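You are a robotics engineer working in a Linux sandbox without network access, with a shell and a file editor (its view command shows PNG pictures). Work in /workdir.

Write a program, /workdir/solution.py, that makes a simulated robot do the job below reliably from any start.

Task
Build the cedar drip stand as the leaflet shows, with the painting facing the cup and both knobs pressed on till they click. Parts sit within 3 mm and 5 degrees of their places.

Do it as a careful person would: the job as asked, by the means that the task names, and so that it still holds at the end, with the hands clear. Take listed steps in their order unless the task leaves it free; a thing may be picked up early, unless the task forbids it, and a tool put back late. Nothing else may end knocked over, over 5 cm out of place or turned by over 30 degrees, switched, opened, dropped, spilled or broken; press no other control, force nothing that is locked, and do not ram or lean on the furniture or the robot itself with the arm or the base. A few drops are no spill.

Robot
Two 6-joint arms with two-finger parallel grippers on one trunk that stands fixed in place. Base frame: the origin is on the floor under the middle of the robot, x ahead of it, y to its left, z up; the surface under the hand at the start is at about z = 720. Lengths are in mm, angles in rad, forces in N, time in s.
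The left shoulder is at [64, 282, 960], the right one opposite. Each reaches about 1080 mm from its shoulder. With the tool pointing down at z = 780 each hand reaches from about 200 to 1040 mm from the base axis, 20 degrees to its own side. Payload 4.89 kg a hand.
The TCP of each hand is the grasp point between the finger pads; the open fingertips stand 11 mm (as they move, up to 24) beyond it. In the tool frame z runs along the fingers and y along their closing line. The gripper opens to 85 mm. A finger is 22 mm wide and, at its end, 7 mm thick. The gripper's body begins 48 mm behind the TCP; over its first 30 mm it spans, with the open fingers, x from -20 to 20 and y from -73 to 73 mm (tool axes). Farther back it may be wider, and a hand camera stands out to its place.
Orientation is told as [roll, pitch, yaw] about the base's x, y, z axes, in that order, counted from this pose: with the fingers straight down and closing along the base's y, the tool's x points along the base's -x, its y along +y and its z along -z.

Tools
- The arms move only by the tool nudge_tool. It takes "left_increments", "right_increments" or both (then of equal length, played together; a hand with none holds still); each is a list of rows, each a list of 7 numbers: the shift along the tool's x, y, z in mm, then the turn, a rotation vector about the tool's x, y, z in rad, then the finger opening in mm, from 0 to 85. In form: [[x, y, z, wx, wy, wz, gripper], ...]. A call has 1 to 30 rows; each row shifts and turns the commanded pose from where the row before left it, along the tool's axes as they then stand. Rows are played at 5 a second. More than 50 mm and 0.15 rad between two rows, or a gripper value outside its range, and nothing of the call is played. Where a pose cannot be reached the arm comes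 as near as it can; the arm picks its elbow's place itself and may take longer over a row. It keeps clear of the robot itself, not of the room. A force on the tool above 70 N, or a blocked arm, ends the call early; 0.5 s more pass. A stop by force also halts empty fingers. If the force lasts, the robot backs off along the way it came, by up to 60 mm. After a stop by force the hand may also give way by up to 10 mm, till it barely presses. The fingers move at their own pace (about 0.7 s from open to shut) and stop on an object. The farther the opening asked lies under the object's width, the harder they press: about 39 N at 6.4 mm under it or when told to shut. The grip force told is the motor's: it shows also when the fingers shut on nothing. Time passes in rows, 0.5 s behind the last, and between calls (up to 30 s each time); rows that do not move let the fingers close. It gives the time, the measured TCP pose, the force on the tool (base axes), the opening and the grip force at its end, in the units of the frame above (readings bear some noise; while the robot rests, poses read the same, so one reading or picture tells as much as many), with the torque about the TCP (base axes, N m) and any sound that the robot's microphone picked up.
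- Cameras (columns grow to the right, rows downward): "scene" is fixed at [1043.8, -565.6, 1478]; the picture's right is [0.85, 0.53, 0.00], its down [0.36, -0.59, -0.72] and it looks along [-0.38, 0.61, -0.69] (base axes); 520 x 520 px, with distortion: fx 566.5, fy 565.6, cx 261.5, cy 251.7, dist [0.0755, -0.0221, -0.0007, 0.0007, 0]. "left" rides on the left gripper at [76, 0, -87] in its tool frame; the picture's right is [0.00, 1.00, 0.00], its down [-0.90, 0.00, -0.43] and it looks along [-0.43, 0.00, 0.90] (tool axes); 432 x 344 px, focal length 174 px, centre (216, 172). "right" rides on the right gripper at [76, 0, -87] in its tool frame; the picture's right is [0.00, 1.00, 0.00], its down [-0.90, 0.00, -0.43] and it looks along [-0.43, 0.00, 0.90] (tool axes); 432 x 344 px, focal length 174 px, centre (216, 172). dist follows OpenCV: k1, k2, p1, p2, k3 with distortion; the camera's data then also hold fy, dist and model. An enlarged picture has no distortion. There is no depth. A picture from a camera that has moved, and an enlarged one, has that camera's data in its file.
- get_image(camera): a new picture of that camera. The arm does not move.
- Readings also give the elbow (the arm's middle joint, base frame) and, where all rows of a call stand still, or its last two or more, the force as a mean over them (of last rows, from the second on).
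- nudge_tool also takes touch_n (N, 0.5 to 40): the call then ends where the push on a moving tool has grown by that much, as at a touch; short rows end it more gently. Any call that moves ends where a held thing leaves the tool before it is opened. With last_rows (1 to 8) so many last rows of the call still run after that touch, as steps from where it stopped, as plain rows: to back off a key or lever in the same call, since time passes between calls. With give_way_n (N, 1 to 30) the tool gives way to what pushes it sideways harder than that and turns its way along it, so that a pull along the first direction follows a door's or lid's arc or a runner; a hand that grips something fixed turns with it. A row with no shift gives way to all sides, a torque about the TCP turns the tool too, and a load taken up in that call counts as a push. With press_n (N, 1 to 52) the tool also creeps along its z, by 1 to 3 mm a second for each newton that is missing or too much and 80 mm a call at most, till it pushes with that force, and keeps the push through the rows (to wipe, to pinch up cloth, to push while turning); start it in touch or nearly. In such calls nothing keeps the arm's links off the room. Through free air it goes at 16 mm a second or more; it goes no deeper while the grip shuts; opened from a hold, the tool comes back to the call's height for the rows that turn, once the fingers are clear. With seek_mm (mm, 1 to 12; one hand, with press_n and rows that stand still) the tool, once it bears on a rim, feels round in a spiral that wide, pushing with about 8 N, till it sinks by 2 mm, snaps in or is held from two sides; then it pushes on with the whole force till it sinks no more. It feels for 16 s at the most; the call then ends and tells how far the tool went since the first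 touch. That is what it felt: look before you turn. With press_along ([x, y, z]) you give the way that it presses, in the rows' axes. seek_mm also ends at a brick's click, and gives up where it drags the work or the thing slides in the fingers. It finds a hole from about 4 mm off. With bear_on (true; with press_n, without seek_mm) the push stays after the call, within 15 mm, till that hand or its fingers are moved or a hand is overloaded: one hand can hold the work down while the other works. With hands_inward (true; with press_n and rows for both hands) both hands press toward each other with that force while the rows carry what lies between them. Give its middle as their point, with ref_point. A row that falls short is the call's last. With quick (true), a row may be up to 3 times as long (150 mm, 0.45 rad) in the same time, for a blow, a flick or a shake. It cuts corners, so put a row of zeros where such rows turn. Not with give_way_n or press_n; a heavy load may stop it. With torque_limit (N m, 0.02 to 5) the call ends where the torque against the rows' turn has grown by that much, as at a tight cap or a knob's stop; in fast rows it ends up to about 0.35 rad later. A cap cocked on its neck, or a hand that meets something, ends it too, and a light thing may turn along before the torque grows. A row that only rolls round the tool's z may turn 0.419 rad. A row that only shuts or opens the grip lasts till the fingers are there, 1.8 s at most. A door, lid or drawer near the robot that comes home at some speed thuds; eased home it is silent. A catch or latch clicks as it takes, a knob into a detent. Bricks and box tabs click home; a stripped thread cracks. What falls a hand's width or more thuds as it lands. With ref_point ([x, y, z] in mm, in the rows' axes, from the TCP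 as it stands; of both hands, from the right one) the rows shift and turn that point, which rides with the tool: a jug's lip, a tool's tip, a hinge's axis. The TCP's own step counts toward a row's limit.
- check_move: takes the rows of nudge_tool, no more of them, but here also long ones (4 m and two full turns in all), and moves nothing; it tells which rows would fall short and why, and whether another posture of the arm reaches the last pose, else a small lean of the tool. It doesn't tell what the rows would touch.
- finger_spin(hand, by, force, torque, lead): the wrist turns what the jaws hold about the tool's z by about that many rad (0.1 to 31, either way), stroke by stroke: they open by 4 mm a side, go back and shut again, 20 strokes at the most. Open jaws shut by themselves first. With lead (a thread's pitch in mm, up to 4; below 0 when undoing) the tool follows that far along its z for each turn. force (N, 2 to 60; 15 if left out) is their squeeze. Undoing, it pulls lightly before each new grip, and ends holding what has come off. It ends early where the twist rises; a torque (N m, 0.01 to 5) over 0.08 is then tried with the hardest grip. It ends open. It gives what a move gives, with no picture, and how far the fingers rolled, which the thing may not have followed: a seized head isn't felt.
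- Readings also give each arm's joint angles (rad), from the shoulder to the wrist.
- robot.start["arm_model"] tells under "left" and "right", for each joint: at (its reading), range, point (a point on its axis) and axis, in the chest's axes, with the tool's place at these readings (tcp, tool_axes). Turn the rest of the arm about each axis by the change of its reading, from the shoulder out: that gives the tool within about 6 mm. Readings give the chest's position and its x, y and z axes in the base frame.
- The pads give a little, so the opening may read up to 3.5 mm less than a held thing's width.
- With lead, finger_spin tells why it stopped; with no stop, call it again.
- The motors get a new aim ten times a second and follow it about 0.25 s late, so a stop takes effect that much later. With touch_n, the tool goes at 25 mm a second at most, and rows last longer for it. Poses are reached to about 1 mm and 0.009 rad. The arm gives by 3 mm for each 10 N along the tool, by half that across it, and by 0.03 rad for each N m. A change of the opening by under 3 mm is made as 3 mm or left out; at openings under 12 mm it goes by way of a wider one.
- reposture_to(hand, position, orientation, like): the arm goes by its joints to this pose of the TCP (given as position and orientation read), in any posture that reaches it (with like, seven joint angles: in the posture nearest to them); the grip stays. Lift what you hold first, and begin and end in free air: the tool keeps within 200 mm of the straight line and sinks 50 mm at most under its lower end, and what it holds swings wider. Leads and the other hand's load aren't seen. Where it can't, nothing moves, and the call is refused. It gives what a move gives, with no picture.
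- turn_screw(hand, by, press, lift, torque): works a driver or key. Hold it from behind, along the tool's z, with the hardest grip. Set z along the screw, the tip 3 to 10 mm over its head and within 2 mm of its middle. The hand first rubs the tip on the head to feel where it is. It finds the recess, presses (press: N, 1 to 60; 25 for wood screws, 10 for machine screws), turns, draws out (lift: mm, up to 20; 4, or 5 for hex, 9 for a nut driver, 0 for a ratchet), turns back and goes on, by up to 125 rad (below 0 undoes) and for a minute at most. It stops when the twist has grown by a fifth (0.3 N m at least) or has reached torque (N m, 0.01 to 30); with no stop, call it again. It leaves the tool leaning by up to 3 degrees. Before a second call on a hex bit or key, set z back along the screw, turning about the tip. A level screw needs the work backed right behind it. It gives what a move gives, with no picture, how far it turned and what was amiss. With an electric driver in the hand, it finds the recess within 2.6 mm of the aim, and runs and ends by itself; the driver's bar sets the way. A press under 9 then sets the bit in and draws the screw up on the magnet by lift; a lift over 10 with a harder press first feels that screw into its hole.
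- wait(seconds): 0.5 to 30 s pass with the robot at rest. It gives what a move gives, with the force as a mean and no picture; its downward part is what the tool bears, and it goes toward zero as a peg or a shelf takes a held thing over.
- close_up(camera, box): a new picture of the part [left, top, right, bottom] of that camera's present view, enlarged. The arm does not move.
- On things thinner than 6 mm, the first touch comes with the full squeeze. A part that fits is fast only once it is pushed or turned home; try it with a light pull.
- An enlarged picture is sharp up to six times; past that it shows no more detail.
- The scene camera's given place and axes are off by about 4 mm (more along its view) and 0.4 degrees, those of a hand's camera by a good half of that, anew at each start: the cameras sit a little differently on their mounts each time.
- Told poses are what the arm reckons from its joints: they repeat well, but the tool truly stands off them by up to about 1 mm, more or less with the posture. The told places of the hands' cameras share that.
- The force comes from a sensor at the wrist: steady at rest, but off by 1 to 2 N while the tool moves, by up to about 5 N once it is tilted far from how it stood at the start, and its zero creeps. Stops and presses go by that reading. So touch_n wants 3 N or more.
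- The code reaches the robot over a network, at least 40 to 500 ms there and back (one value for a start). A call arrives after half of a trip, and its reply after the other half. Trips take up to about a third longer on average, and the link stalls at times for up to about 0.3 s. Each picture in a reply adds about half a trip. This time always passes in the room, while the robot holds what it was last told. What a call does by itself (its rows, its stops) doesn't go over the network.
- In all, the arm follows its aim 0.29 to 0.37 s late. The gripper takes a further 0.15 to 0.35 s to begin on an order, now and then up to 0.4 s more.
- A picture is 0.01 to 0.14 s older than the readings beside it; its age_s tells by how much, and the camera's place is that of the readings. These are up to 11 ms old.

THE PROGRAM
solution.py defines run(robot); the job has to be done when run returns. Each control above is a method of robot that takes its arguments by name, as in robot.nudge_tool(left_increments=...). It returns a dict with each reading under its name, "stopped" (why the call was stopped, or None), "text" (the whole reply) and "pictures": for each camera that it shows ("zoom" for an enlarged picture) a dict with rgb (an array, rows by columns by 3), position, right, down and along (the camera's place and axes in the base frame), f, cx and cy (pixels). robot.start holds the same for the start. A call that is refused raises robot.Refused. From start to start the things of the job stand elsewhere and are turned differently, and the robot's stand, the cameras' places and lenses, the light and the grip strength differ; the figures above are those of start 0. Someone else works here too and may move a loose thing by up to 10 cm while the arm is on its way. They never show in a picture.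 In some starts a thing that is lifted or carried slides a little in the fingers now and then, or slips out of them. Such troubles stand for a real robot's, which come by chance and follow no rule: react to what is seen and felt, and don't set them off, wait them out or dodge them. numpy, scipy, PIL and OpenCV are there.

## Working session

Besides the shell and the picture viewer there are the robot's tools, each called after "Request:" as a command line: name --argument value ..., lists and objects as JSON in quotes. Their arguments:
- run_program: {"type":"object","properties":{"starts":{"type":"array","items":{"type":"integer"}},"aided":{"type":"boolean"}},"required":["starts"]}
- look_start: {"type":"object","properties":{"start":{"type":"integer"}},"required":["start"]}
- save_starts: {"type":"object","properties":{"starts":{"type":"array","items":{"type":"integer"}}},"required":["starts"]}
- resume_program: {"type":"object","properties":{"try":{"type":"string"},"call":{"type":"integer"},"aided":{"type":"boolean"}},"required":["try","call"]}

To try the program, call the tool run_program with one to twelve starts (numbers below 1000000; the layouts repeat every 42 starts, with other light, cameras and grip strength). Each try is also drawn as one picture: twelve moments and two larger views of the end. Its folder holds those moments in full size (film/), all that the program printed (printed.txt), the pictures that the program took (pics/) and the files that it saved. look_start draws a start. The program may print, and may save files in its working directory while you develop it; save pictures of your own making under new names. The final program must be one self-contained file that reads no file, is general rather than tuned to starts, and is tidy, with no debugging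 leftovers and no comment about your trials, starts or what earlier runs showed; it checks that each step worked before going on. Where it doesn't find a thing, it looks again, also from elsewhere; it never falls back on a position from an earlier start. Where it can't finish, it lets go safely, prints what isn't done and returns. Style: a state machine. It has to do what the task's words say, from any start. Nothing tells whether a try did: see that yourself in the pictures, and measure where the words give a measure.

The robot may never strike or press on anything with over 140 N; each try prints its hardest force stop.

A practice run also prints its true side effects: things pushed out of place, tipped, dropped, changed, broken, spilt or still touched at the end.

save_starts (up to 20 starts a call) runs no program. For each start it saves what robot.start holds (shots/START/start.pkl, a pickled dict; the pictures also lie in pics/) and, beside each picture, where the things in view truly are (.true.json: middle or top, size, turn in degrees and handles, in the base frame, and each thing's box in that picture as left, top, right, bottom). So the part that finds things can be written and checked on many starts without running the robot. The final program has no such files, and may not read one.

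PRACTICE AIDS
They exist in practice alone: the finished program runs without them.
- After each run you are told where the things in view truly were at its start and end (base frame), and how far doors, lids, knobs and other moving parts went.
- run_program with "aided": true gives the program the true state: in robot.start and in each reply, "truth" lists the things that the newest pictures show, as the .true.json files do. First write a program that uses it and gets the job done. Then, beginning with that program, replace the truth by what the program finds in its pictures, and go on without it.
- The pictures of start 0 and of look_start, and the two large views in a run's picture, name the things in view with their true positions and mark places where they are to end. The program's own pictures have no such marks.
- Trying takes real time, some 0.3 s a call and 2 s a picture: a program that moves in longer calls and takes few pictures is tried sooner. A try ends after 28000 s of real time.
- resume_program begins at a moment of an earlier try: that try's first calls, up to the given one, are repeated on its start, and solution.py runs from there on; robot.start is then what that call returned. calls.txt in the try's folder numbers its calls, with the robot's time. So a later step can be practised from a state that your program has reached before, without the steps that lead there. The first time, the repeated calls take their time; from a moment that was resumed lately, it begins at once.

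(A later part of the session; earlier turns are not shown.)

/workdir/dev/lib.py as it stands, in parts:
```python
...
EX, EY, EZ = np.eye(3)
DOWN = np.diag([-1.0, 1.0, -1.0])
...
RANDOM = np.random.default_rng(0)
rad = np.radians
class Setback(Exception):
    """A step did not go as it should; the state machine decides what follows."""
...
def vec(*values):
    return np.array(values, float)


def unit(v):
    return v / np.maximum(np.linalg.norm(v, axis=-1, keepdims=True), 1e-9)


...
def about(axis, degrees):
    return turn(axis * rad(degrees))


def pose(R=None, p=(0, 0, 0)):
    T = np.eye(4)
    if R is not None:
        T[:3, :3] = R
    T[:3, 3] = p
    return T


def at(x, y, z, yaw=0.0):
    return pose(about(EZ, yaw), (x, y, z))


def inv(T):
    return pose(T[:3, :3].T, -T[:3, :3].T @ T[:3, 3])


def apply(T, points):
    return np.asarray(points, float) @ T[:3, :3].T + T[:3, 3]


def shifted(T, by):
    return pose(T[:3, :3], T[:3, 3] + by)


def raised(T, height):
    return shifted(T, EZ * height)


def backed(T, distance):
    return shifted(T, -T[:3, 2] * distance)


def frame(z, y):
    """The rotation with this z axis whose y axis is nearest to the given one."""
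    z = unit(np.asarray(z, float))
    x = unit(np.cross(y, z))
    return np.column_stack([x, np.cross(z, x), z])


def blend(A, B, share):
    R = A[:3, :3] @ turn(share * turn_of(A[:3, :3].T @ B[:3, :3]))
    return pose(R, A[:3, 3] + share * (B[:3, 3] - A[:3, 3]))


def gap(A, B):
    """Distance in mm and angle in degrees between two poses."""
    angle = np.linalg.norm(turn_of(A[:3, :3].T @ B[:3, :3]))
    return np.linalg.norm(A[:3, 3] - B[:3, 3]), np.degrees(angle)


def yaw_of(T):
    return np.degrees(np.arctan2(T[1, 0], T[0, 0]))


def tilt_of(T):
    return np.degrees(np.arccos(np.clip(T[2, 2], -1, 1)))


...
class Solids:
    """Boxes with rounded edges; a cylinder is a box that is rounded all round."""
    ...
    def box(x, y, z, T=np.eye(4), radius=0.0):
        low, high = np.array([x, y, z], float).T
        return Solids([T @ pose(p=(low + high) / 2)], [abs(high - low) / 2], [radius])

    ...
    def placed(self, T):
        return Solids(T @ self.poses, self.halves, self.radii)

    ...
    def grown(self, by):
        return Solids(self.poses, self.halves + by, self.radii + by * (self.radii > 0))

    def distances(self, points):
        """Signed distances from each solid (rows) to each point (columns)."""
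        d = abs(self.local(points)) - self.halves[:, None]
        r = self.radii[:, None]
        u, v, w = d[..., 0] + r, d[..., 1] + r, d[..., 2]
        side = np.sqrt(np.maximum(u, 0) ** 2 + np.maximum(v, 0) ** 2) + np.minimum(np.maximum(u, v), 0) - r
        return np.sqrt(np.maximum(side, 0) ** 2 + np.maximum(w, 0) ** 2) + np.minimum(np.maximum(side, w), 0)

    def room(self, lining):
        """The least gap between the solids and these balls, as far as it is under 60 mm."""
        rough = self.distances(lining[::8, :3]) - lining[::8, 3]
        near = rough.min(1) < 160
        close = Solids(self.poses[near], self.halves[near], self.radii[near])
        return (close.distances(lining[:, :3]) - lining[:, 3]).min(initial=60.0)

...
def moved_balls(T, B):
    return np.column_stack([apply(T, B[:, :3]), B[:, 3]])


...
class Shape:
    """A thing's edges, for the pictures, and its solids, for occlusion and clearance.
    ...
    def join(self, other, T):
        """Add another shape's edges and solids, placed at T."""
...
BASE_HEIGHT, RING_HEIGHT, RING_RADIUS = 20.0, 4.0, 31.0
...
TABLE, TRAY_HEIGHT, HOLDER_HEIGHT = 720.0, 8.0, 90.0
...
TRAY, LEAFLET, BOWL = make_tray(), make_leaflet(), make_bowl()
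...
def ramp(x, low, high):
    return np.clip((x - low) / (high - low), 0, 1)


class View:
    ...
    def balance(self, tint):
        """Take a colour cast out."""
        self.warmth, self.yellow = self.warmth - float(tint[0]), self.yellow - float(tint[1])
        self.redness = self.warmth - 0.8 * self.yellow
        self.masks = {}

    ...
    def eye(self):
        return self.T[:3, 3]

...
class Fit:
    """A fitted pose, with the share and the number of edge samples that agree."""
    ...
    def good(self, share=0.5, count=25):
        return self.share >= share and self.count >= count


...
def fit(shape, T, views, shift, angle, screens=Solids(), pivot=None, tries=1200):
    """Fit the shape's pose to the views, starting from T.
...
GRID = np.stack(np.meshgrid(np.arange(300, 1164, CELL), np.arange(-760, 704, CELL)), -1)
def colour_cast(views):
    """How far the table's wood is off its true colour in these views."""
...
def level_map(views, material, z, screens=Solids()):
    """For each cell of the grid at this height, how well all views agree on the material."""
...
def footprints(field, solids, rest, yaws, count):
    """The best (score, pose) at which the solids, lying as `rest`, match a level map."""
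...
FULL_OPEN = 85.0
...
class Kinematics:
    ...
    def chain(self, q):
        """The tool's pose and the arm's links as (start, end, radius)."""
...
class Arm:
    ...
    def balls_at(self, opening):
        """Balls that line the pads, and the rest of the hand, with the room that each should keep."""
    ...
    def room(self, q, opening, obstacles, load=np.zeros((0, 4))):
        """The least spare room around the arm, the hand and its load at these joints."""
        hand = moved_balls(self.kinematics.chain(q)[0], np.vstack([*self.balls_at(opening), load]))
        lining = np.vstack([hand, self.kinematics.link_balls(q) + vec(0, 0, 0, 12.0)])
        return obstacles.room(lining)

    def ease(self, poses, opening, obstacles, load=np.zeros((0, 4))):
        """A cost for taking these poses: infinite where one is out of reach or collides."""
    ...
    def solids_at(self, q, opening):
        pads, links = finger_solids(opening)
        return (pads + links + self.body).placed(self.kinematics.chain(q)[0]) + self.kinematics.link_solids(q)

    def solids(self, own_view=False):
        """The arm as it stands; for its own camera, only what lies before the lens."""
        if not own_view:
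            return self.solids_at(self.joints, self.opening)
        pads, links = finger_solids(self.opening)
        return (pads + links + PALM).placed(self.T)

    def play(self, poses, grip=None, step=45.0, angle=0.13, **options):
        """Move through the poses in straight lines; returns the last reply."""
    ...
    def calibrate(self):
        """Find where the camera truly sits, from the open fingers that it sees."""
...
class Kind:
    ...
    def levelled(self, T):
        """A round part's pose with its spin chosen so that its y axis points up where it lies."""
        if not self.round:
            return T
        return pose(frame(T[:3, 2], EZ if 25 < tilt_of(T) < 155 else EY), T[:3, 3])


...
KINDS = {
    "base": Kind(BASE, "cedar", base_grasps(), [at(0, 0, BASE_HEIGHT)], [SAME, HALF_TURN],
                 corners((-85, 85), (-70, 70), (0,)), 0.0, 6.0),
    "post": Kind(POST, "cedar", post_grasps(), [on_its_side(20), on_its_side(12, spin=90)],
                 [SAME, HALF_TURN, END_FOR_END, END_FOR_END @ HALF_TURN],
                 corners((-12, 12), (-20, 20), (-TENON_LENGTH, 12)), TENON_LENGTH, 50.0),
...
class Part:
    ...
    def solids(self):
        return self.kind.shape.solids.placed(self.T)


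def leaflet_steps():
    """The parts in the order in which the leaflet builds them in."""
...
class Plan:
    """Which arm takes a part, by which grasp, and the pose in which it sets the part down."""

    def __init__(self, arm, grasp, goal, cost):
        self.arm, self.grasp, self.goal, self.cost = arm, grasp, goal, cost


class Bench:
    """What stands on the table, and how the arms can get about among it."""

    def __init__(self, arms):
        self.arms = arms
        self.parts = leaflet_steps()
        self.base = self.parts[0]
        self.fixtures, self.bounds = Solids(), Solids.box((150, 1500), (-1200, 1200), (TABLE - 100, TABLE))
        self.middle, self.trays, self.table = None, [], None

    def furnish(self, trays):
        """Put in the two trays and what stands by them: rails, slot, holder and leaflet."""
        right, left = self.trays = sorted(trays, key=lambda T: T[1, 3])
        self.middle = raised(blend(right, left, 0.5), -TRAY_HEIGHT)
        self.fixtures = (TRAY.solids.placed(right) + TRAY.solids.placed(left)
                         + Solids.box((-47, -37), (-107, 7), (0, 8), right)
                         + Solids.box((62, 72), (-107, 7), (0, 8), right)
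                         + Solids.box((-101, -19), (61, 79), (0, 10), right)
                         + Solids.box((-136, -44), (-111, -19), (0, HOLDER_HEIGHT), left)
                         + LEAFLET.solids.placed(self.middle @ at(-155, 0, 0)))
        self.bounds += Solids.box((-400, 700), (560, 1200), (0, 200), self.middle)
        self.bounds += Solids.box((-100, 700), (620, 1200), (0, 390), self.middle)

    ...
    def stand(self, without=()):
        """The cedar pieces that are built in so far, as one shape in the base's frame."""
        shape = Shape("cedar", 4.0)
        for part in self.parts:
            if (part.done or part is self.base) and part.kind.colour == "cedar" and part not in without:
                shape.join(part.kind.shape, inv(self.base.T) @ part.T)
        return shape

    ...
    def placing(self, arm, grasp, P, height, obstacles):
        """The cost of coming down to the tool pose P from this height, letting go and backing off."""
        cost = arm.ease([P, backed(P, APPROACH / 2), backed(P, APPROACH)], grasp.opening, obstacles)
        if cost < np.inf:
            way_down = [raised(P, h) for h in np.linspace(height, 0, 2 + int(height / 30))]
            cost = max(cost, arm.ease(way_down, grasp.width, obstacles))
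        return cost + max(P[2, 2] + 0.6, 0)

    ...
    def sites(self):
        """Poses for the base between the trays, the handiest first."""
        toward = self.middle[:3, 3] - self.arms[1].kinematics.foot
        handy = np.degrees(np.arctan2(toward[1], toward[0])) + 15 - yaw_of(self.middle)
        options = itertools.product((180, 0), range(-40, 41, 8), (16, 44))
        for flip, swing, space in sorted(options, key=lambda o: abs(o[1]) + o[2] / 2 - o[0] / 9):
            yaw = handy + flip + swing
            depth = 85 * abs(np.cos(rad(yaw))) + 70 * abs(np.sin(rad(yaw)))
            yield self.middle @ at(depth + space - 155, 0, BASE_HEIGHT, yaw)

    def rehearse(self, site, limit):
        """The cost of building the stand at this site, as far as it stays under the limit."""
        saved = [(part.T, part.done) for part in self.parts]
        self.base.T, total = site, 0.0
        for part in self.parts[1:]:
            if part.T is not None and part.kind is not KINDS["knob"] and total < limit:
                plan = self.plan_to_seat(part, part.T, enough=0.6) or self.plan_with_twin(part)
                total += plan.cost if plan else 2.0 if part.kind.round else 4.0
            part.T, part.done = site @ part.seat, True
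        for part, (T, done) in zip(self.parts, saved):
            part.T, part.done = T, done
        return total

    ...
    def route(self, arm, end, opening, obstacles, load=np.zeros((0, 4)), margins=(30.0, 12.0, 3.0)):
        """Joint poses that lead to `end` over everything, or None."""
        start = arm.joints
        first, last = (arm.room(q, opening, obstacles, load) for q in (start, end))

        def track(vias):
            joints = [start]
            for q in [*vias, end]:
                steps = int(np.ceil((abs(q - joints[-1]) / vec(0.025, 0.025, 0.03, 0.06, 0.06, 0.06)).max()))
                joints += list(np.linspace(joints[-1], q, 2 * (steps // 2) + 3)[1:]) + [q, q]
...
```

```bash
cd /workdir && cat > src/60_bench.py <<'EOF'


# ---------------------------------------------------------------- planning

APPROACH, STANDOFF = 55.0, 35.0
SHOULDER = np.eye(6)[1]
NO_LOAD = np.zeros((0, 4))


class Plan:
    """Which arm takes a part, by which grasp, and the pose in which it sets the part down.

    `mating` tells that the goal is in the stand, `final` that the part stays there.
    """

    def __init__(self, arm, grasp, goal, cost, mating):
        self.arm, self.grasp, self.goal, self.cost = arm, grasp, goal, cost
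        self.mating, self.final = mating, True


class Bench:
    """What stands on the table, and how the arms can get about among it."""

    def __init__(self, arms):
        self.arms = arms
        self.parts = leaflet_steps()
        self.base = self.parts[0]
        self.fixtures, self.bounds = Solids(), Solids.box((150, 1500), (-1200, 1200), (TABLE - 100, TABLE))
        self.middle, self.trays, self.bare_wood, self.site = None, [], None, None

    def furnish(self, trays):
        """Put in the two trays and what stands by them: rails, slot, holder and leaflet."""
        right, left = self.trays = sorted(trays, key=lambda T: T[1, 3])
        self.middle = raised(blend(right, left, 0.5), -TRAY_HEIGHT)
        self.fixtures = (TRAY.solids.placed(right) + TRAY.solids.placed(left)
                         + Solids.box((-47, -37), (-107, 7), (0, 8), right)
                         + Solids.box((62, 72), (-107, 7), (0, 8), right)
                         + Solids.box((-101, -19), (61, 79), (0, 10), right)
                         + Solids.box((-136, -44), (-111, -19), (0, HOLDER_HEIGHT), left)
                         + LEAFLET.solids.placed(self.middle @ at(-155, 0, 0)))
        self.bounds += Solids.box((-400, 700), (560, 1200), (0, 200), self.middle)
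        self.bounds += Solids.box((-100, 700), (620, 1200), (0, 390), self.middle)

    def other(self, arm):
        return self.arms[1 - self.arms.index(arm)]

    def things(self, without=()):
        return sum((p.solids() for p in self.parts if p.T is not None and p not in without), self.fixtures)

    def obstacles(self, arm, without=(), parked=False):
        other = self.other(arm)
        theirs = other.solids_at(other.park, FULL_OPEN) if parked else other.solids()
        return self.bounds + self.things(without) + theirs.grown(25.0)

    def stand(self, without=()):
        """The cedar pieces that are built in so far, as one shape in the base's frame."""
        shape = Shape("cedar", 4.0)
        for part in self.parts:
            if (part.done or part is self.base) and part.kind.colour == "cedar" and part not in without:
                shape.join(part.kind.shape, inv(self.base.T) @ part.T)
        return shape

    def move_stand(self, T):
        shift = T @ inv(self.base.T)
        for part in self.parts:
            if part.done or part is self.base:
                part.T = shift @ part.T

    def twins(self, part):
        return [p for p in self.parts if p.kind is part.kind and p is not part and not p.done]

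    def seats(self, part):
        if part is self.base:
            return [self.site]
        return [self.base.T @ part.seat @ at(0, 0, 0, spin) for spin in part.kind.spins]

    def lift(self, part, T):
        """How far a part has to go straight up from T; more where it sticks in the stand."""
        seats = [self.base.T @ p.seat for p in self.parts[1:] if p.kind is part.kind and self.base.done]
        inside = [S[2, 3] - T[2, 3] + part.kind.entry + 25 for S in seats if np.hypot(*(S - T)[:2, 3]) < 15]
        return max([part.kind.lift] + inside)

    def picks(self, part, T):
        """The (arm, grasp, cost) by which the part can be taken from T, the better grasps first."""
        obstacles, lift = [self.obstacles(arm, [part], parked=True) for arm in self.arms], self.lift(part, T)
        for grasp, (arm, around) in itertools.product(part.kind.grasps, zip(self.arms, obstacles)):
            G = T @ grasp.T
            if G[2, 2] > 0.05:
                continue
            cost = arm.ease([G, backed(G, APPROACH / 2), backed(G, APPROACH)], grasp.opening, around)
            hand = moved_balls(grasp.T, arm.balls_at(grasp.width)[1])
            if cost < np.inf and part.kind.shape.solids.room(hand) > -3.2:
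                cost = max(cost, arm.ease([G, raised(G, lift / 2), raised(G, lift)], grasp.width, around))
                if cost < np.inf:
                    yield arm, grasp, grasp.cost + cost

    def placing(self, arm, grasp, P, height, obstacles):
        """The cost of coming down to the tool pose P from this height, letting go and backing off."""
        cost = arm.ease([P, backed(P, APPROACH / 2), backed(P, APPROACH)], grasp.opening, obstacles)
        if cost < np.inf:
            way_down = [raised(P, h) for h in np.linspace(height, 0, 2 + int(height / 30))]
            cost = max(cost, arm.ease(way_down, grasp.width, obstacles))
        return cost + max(P[2, 2] + 0.6, 0)

    def plan(self, part, picks, goals, mating, enough=0.3):
        """The cheapest way found to bring the part to one of the goals, or None."""
        height = part.kind.entry + STANDOFF if mating else min(part.kind.lift, STANDOFF)
        obstacles = {arm: self.obstacles(arm, [part], parked=True) for arm in self.arms}
        best, known = Plan(None, None, None, np.inf, mating), {}
        for arm, grasp, cost in picks:
            if grasp.cost + enough > best.cost:
                break
            for goal in goals:
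                P = goal @ grasp.T
                key = arm, (np.round(P * (50, 50, 50, 1)) + 0.0).tobytes()
                if key not in known:
                    known[key] = self.placing(arm, grasp, P, height, obstacles[arm])
                if cost + known[key] < best.cost:
                    best = Plan(arm, grasp, goal, cost + known[key], mating)
        return best if best.arm else None

    def direct(self, part, T, enough=0.3):
        """A plan that takes the part from T straight to its seat."""
        return self.plan(part, self.picks(part, T), self.seats(part), part is not self.base, enough)

    def direct_or_twin(self, part, enough=0.3):
        """A direct plan, if need be after the part has changed places with one of its kind."""
        plan = self.direct(part, part.T, enough)
        for twin in self.twins(part):
            if not plan and twin.T is not None:
                part.T, twin.T = twin.T, part.T
                plan = self.direct(part, part.T, enough)
                if not plan:
                    part.T, twin.T = twin.T, part.T
        return plan

    def free_spots(self, part):
        """Bare places on the table and the trays, away from the stand, the roomiest first."""
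        flat = GRID[::6, ::6].reshape(-1, 2)
        level = np.where(self.bare_wood[::6, ::6].ravel() > 0.8, TABLE, np.nan)
        for tray in self.trays:
            edge = (abs(apply(inv(tray), np.insert(flat, 2, 0, 1))[:, :2]) - (155, 120)).max(1)
            level = np.where(edge < -45, TABLE + TRAY_HEIGHT, np.where(edge < 45, np.nan, level))
        spots = np.column_stack([flat, level])[np.isfinite(level)]
        stand = Solids.box((-85, 85), (-70, 70), (-20, 200), self.base.T if self.base.done else self.site)
        away = (self.things([part]) + self.bounds + stand).distances(spots + EZ * 45)
        away = np.where(abs(away - 45) < 0.5, np.inf, away).min(0)
        reach = np.min([np.hypot(*(spots - arm.kinematics.foot)[:, :2].T) for arm in self.arms], 0)
        worth = np.minimum(away, 130) - 0.3 * abs(reach - 620) - 0.04 * np.hypot(*(spots - part.T[:3, 3])[:, :2].T)
        chosen = []
        for i in np.argsort(-worth):
            if away[i] > 50 and all(np.linalg.norm(spots[i] - spot) > 80 for spot in chosen):
                chosen.append(spots[i])
        return chosen[:14]

    def stops(self, part, on_table=True):
        """Where the part can be set down to be taken anew, as (alike poses, mating)."""
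        kind = part.kind
        if kind is KINDS["post"]:
            for twin in self.twins(part):
                yield self.seats(twin), True
        for spot, rest in itertools.product(self.free_spots(part) if on_table else [], kind.rests):
            centred = shifted(rest, -apply(rest, kind.middle) * (1, 1, 0))
            poses = [at(*spot, yaw) @ centred for yaw in range(0, 360, 15)]
            if kind.round and tilt_of(rest) < 1:
                yield poses, False
                continue
            around = self.things([part])
            for T in poses[::2]:
                if around.room(moved_balls(raised(T, 3), kind.balls)) > 2:
                    yield [T], False

    def indirect(self, part, picks=None, on_table=True):
        """The first leg of a way by which the part is set down and taken anew, or None."""
        picks = picks or list(self.picks(part, part.T))
        for goals, mating in self.stops(part, on_table) if picks else []:
            first = self.plan(part, picks, goals, mating, 0.6)
            second = first and self.direct(part, part.kind.levelled(first.goal), 0.6)
            if second:
                first.final, first.cost = False, first.cost + second.cost + 1.0
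                return first
        return None

    def sites(self):
        """Poses for the base between the trays, the handiest first."""
        toward = self.middle[:3, 3] - self.arms[1].kinematics.foot
        handy = np.degrees(np.arctan2(toward[1], toward[0])) + 8 - yaw_of(self.middle)
        options = itertools.product((180, 0), range(-40, 41, 8), (16, 44))
        for flip, swing, space in sorted(options, key=lambda o: abs(o[1]) + o[2] / 2 - o[0] / 6):
            yaw = handy + flip + swing
            depth = 85 * abs(np.cos(rad(yaw))) + 70 * abs(np.sin(rad(yaw)))
            yield self.middle @ at(depth + space - 155, 0, BASE_HEIGHT, yaw)

    def order_posts(self, site):
        """The farther post goes in first, so that the nearer mortise is free to turn it in."""
        posts = [part for part in self.parts if part.kind is KINDS["post"]]
        foot = self.arms[1].kinematics.foot
        seats = sorted((post.seat for post in posts), key=lambda S: -np.linalg.norm((site @ S)[:3, 3] - foot))
        for post, seat in zip(posts, seats):
            post.seat = seat

    def rehearse(self, site, limit):
        """The cost of building the stand at this site, as far as it stays under the limit."""
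        saved = [(part.T, part.done) for part in self.parts]
        self.order_posts(site)
        lining = moved_balls(site, self.base.kind.balls)
        total = sum(1.5 for p in self.parts[1:] if p.T is not None and p.solids().room(lining) < 10)
        self.base.T, self.base.done = site, True
        for part in self.parts[1:]:
            if part.T is not None and part.kind is not KINDS["knob"] and total < limit:
                plan = self.direct_or_twin(part, 0.6) or self.indirect(part, on_table=False)
                total += plan.cost if plan else 3.0 if part.kind.round else 6.0
            part.T, part.done = site @ part.seat, True
        for part, (T, done) in zip(self.parts, saved):
            part.T, part.done = T, done
        return total

    def choose_site(self):
        best = np.inf
        for site in self.sites():
            cost = self.rehearse(site, best)
            if cost < best:
                best, self.site = cost - 0.2, site
        self.order_posts(self.site)

    def route(self, arm, end, obstacles, load, margins):
        """Joint poses that lead to `end` over everything, or None."""
        start, opening = arm.joints, max(arm.opening, arm.grip)
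        first, last = (arm.room(q, opening, obstacles, load) for q in (start, end))

        def track(vias):
            joints = [start]
            for q in [*vias, end]:
                rows = int((abs(q - joints[-1]) / vec(0.05, 0.05, 0.06, 0.11, 0.11, 0.12)).max()) + 1
                joints += list(np.linspace(joints[-1], q, 2 * rows + 1)[1:]) + [q, q]
            return joints[:-2]

        def free(joints, margin):
            points = np.array([arm.kinematics.chain(q)[0][:3, 3] for q in joints])
            gone = np.cumsum(np.linalg.norm(np.diff(points, axis=0, prepend=points[:1]), axis=1))
            needed = np.minimum(np.minimum(first + 0.15 * gone, last + 0.15 * (gone[-1] - gone)) - 1.5, margin)
            return points[:, 0].min() > 300 and all(
                arm.room(joints[i], opening, obstacles, load) > needed[i] for i in RANDOM.permutation(len(joints)))

        ways = [[]] + [[start + a * SHOULDER, end + b * SHOULDER] for lift in (0.02, 0.06, 0.13, 0.23, 0.36, 0.5)
                       for a, b in ((lift, lift / 8), (lift / 8, lift), (lift, lift))]
        for margin, vias in itertools.product(margins, ways):
            if free(track(vias), margin):
                return track(vias)[2::2]
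        for _ in range(200):
            vias = [q + RANDOM.normal(size=6) * vec(0.12, 0, 0.2, 0.15, 0.15, 0) + RANDOM.uniform(0.05, 0.5) * SHOULDER
                    for q in (start, end)]
            if all(arm.kinematics.joints(arm.kinematics.chain(q)[0]) is not None for q in vias):
                if free(track(vias), 8.0):
                    return track(vias)[2::2]
        return None

    def travel(self, arm, end, load=NO_LOAD, margins=(30.0, 14.0), keep_off=Solids()):
        """Bring an arm to these joints by a free way."""
        if end is None:
            raise Setback("a pose is out of reach")
        if abs(end - arm.joints).max() < 0.002:
            return
        joints = self.route(arm, end, self.obstacles(arm) + keep_off, load, margins)
        if joints is None:
            raise Setback(f"the {arm.name} arm finds no free way")
        poses = [arm.kinematics.chain(q)[0] for q in joints]
        reply = arm.play(poses, step=49.0, angle=0.145)
        if reply["stopped"] or gap(arm.T, poses[-1])[0] > 8:
            raise Setback(f"the {arm.name} arm was stopped on its way: {reply['stopped']}")

    def park(self, arm, keep_off=Solids()):
        self.travel(arm, arm.park, keep_off=keep_off)
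EOF
cat > src/70_lookout.py <<'EOF'


# ---------------------------------------------------------------- looking

def best_fit(shape, starts, views, shift, angle, screens, pivot=None):
    """The fit, from several starting poses, that explains the most of what is seen."""
    fits = [fit(shape, T, views, shift, angle, screens, pivot, 600) for T in starts]
    fits = sorted(fits, key=lambda f: -f.worth())[:3]
    fits = [fit(shape, f.T, views, 1.5, 1.5, screens, pivot, 300) for f in fits]
    return max(fits, key=Fit.worth)


class Lookout:
    """Takes the hands' cameras about, and finds and measures things with them."""

    def __init__(self, bench):
        self.bench, self.overview = bench, []

    def screens(self, arm):
        return arm.solids(own_view=True) + self.bench.other(arm).solids()

    def picture(self, arm, points=None, border=8.0):
        view = arm.picture(points, border)
        view.screens = self.screens(arm)
        return view

    def survey(self, shift=vec(0, 0, 0), arms=None):
        """Wide pictures of the whole table from above."""
        self.overview = []
        for arm in arms or self.bench.arms:
            side, views = np.sign(arm.kinematics.foot[1]), []
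            for x, y, lean in ((570, 420, -6), (800, 330, -8), (740, 60, -5)):
                T = pose(about(EY, -lean) @ DOWN, vec(x, y * side, 1075) + shift)
                q = arm.kinematics.joints(T)
                if q is not None and arm.room(q, FULL_OPEN, self.bench.obstacles(arm)) > 10:
                    self.bench.travel(arm, q)
                    if not arm.calibrated:
                        arm.calibrate()
                    views.append(self.picture(arm))
            cast = colour_cast(views) if views else np.zeros(2)
            arm.tint = arm.tint + cast
            for view in views:
                view.balance(cast)
            self.overview += views
            self.bench.park(arm)

    def find_fixtures(self):
        """Find the trays and the collecting cup; tells whether that worked."""
        bench, views = self.bench, self.overview
        field = np.maximum(level_map(views, "grey", TABLE + TRAY_HEIGHT), level_map(views, "cedar", TABLE + 30))
        pair = TRAY.solids.placed(at(0, 245, 0)) + TRAY.solids.placed(at(0, -245, 0))
        best = None
        for _, T in footprints(field, pair, at(0, 0, TABLE + TRAY_HEIGHT), range(-15, 16, 3), 4):
            fits = [fit(TRAY, T @ at(0, y, 0), views, (14, 14, 1), (0.2, 0.2, 3)) for y in (-245, 245)]
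            if not best or sum(f.share for f in fits) > sum(f.share for f in best):
                best = fits
        if not best or not all(f.good(0.42) for f in best):
            return False
        bench.furnish([at(*f.T[:2, 3], TABLE + TRAY_HEIGHT, yaw_of(f.T)) for f in best])
        bench.bare_wood = ndimage.uniform_filter(level_map(views, "wood", TABLE), 25)
        field = level_map(views, "grey", TABLE + 45) * (bench.fixtures.distances(
            np.insert(GRID.reshape(-1, 2), 2, TABLE + 20, 1)).min(0) > 20).reshape(GRID.shape[:2])
        for _, T in footprints(field, BOWL.solids, at(0, 0, TABLE), [0], 3):
            found = fit(BOWL, T, views, (14, 14, 2), 0.5)
            if found.good(0.6):
                bench.fixtures += BOWL.solids.placed(found.T).grown(4)
        return True

    def guesses(self, part):
        """Poses in which the part may lie, by the wide pictures, the likeliest first."""
        bench, kind, views = self.bench, part.kind, self.overview
        others = bench.things([part])
        if kind is KINDS["panel"]:
            return [bench.trays[0] @ at(-60, 70, 0, 180)]
        if kind is KINDS["sock"]:
            return [bench.trays[1] @ at(-90, -65, HOLDER_HEIGHT, 180)]
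        found = []
        for rest, support in itertools.product(kind.rests, kind.supports):
            lying = raised(rest, TABLE + support)
            level = apply(lying, kind.middle)[2] if kind.round else apply(lying, kind.corners)[:, 2].max() - 4
            field = level_map(views, kind.colour, level, others.grown(-2))
            yaws = [0] if kind.round and tilt_of(rest) < 1 else range(0, 360, 30 if kind.round else 6)
            found += footprints(field, kind.shape.solids, lying, yaws, 24)
        found = [(score, T) for score, T in found if (others + bench.bounds).room(moved_balls(T, kind.balls)) > -11]
        found = sorted(found, key=lambda pair: -pair[0])[:14]
        if not kind.round:
            fits = [(score, fit(kind.shape, T, views, 8.0, 4.0, others)) for score, T in found]
            found = sorted(((score + f.share, f.T) for score, f in fits if f.good(0.4)), key=lambda pair: -pair[0])
        poses = []
        for _, T in found:
            if all(np.linalg.norm(apply(T, kind.middle) - apply(P, kind.middle)) > 22 for P in poses):
                poses.append(T)
        return poses[:4]

    def look(self, arm, points, subjects, taken=(), elevation=50.0, keep_off=Solids(), border=12.0):
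        """Take the arm's camera to where it sees the subjects best, from a new side, for a picture."""
        bench, sight = self.bench, Sight(points, subjects, border)
        hiding = bench.things([part for part in bench.parts if sight.includes(part)]) + bench.other(arm).solids()
        obstacles = bench.obstacles(arm) + keep_off
        distance = max(185.0, 2.2 * sight.radius + 40)
        ways = [about(EZ, azimuth) @ about(EY, -height) @ EX
                for azimuth in range(0, 360, 20) for height in (18, 32, 46, 60, 74)]
        counts = np.array([sight.counts(sight.centre + distance * way, hiding) for way in ways])
        worth = np.sqrt(np.minimum(counts / (0.8 * counts.max(0) + 1), 1).prod(1))
        worth *= np.exp(-((np.degrees(np.arcsin([way[2] for way in ways])) - elevation) / 55) ** 2)
        for view in taken:
            worth *= ramp(np.linalg.norm(np.cross(ways, unit(view.eye - sight.centre)), axis=1), 0.25, 0.85)
        options = []
        for i in np.argsort(-worth):
            if worth[i] < 0.05 or (options and -np.log(worth[i]) > min(o[0] for o in options)):
                break
            for scale, roll, above in itertools.product((1.0, 1.3, 1.7), range(0, 360, 30), (16, 28)):
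                R = frame(-ways[i], -EZ) @ about(EZ, roll) @ about(EX, -above)
                q = arm.kinematics.joints(pose(R, sight.centre + scale * distance * ways[i]) @ inv(arm.mount), 12.0)
                if q is not None:
                    cost = -np.log(worth[i]) + 0.6 * np.log(scale) + 0.1 * abs(q - arm.joints).max() + above / 300
                    if all(cost < o[0] for o in options) and arm.room(q, arm.opening, obstacles) > 18:
                        options.append((cost, q))
        if not options:
            raise Setback(f"the {arm.name} camera finds no place to look from")
        bench.travel(arm, options[-1][1], keep_off=keep_off)
        return self.picture(arm, points, border)

    def examine(self, part, guess):
        """Look at a part closely from two sides; tells whether it is there, and notes its pose."""
        bench, kind = self.bench, part.kind
        part.T = guess
        points = apply(guess, kind.corners)
        arm = min(bench.arms, key=lambda a: np.linalg.norm(points.mean(0) - a.kinematics.foot))
        bench.park(bench.other(arm))
        views = []
        for _ in range(2):
            views.append(self.look(arm, points, [(kind.shape, guess)], views, border=16.0))
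        if kind.round:
            middle = apply(guess, kind.middle)
            axes = [guess[:3, 2], EZ, -EZ] + [about(EZ, yaw) @ about(EY, tilt) @ EZ
                                             for tilt, step in ((86, 24), (45, 45), (130, 45)) for yaw in range(0, 360, step)]
            starts = [pose(R, middle - R @ kind.middle) for R in (frame(axis, vec(0.1, 0.2, 1)) for axis in axes)]
        else:
            starts = [guess @ twin for twin in kind.twins]
        found = best_fit(kind.shape, starts, views, 9.0, (16, 16, 0.1) if kind.round else kind.leeway,
                         bench.things([part]), kind.middle)
        part.T = kind.levelled(found.T) if found.good(kind.trust) else None
        return part.T is not None

    def anchor(self, views, without=(), screens=Solids(), shift=3.0):
        """Set each view right by the stand that it shows; returns those for which that worked."""
        bench = self.bench
        stand = bench.stand(without)
        built = [part for part in bench.parts if stand.includes(part)]
        screens = screens + bench.things(built)
        fits = [fit(stand, bench.base.T, [view], (shift, shift, 0.5), (0.25, 0.25, shift / 3), screens,
                    apply(inv(bench.base.T), view.focus)) for view in views]
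        kept = [(view, found) for view, found in zip(views, fits) if found.good(0.5, 20)]
        if kept:
            surest = max((found for _, found in kept), key=Fit.worth)
            bench.move_stand(at(*surest.T[:2, 3], bench.base.T[2, 3], yaw_of(surest.T)))
        for view, found in kept:
            view.T = bench.base.T @ inv(found.T) @ view.T
        return [view for view, _ in kept]
EOF
```

```text
(no output)
```

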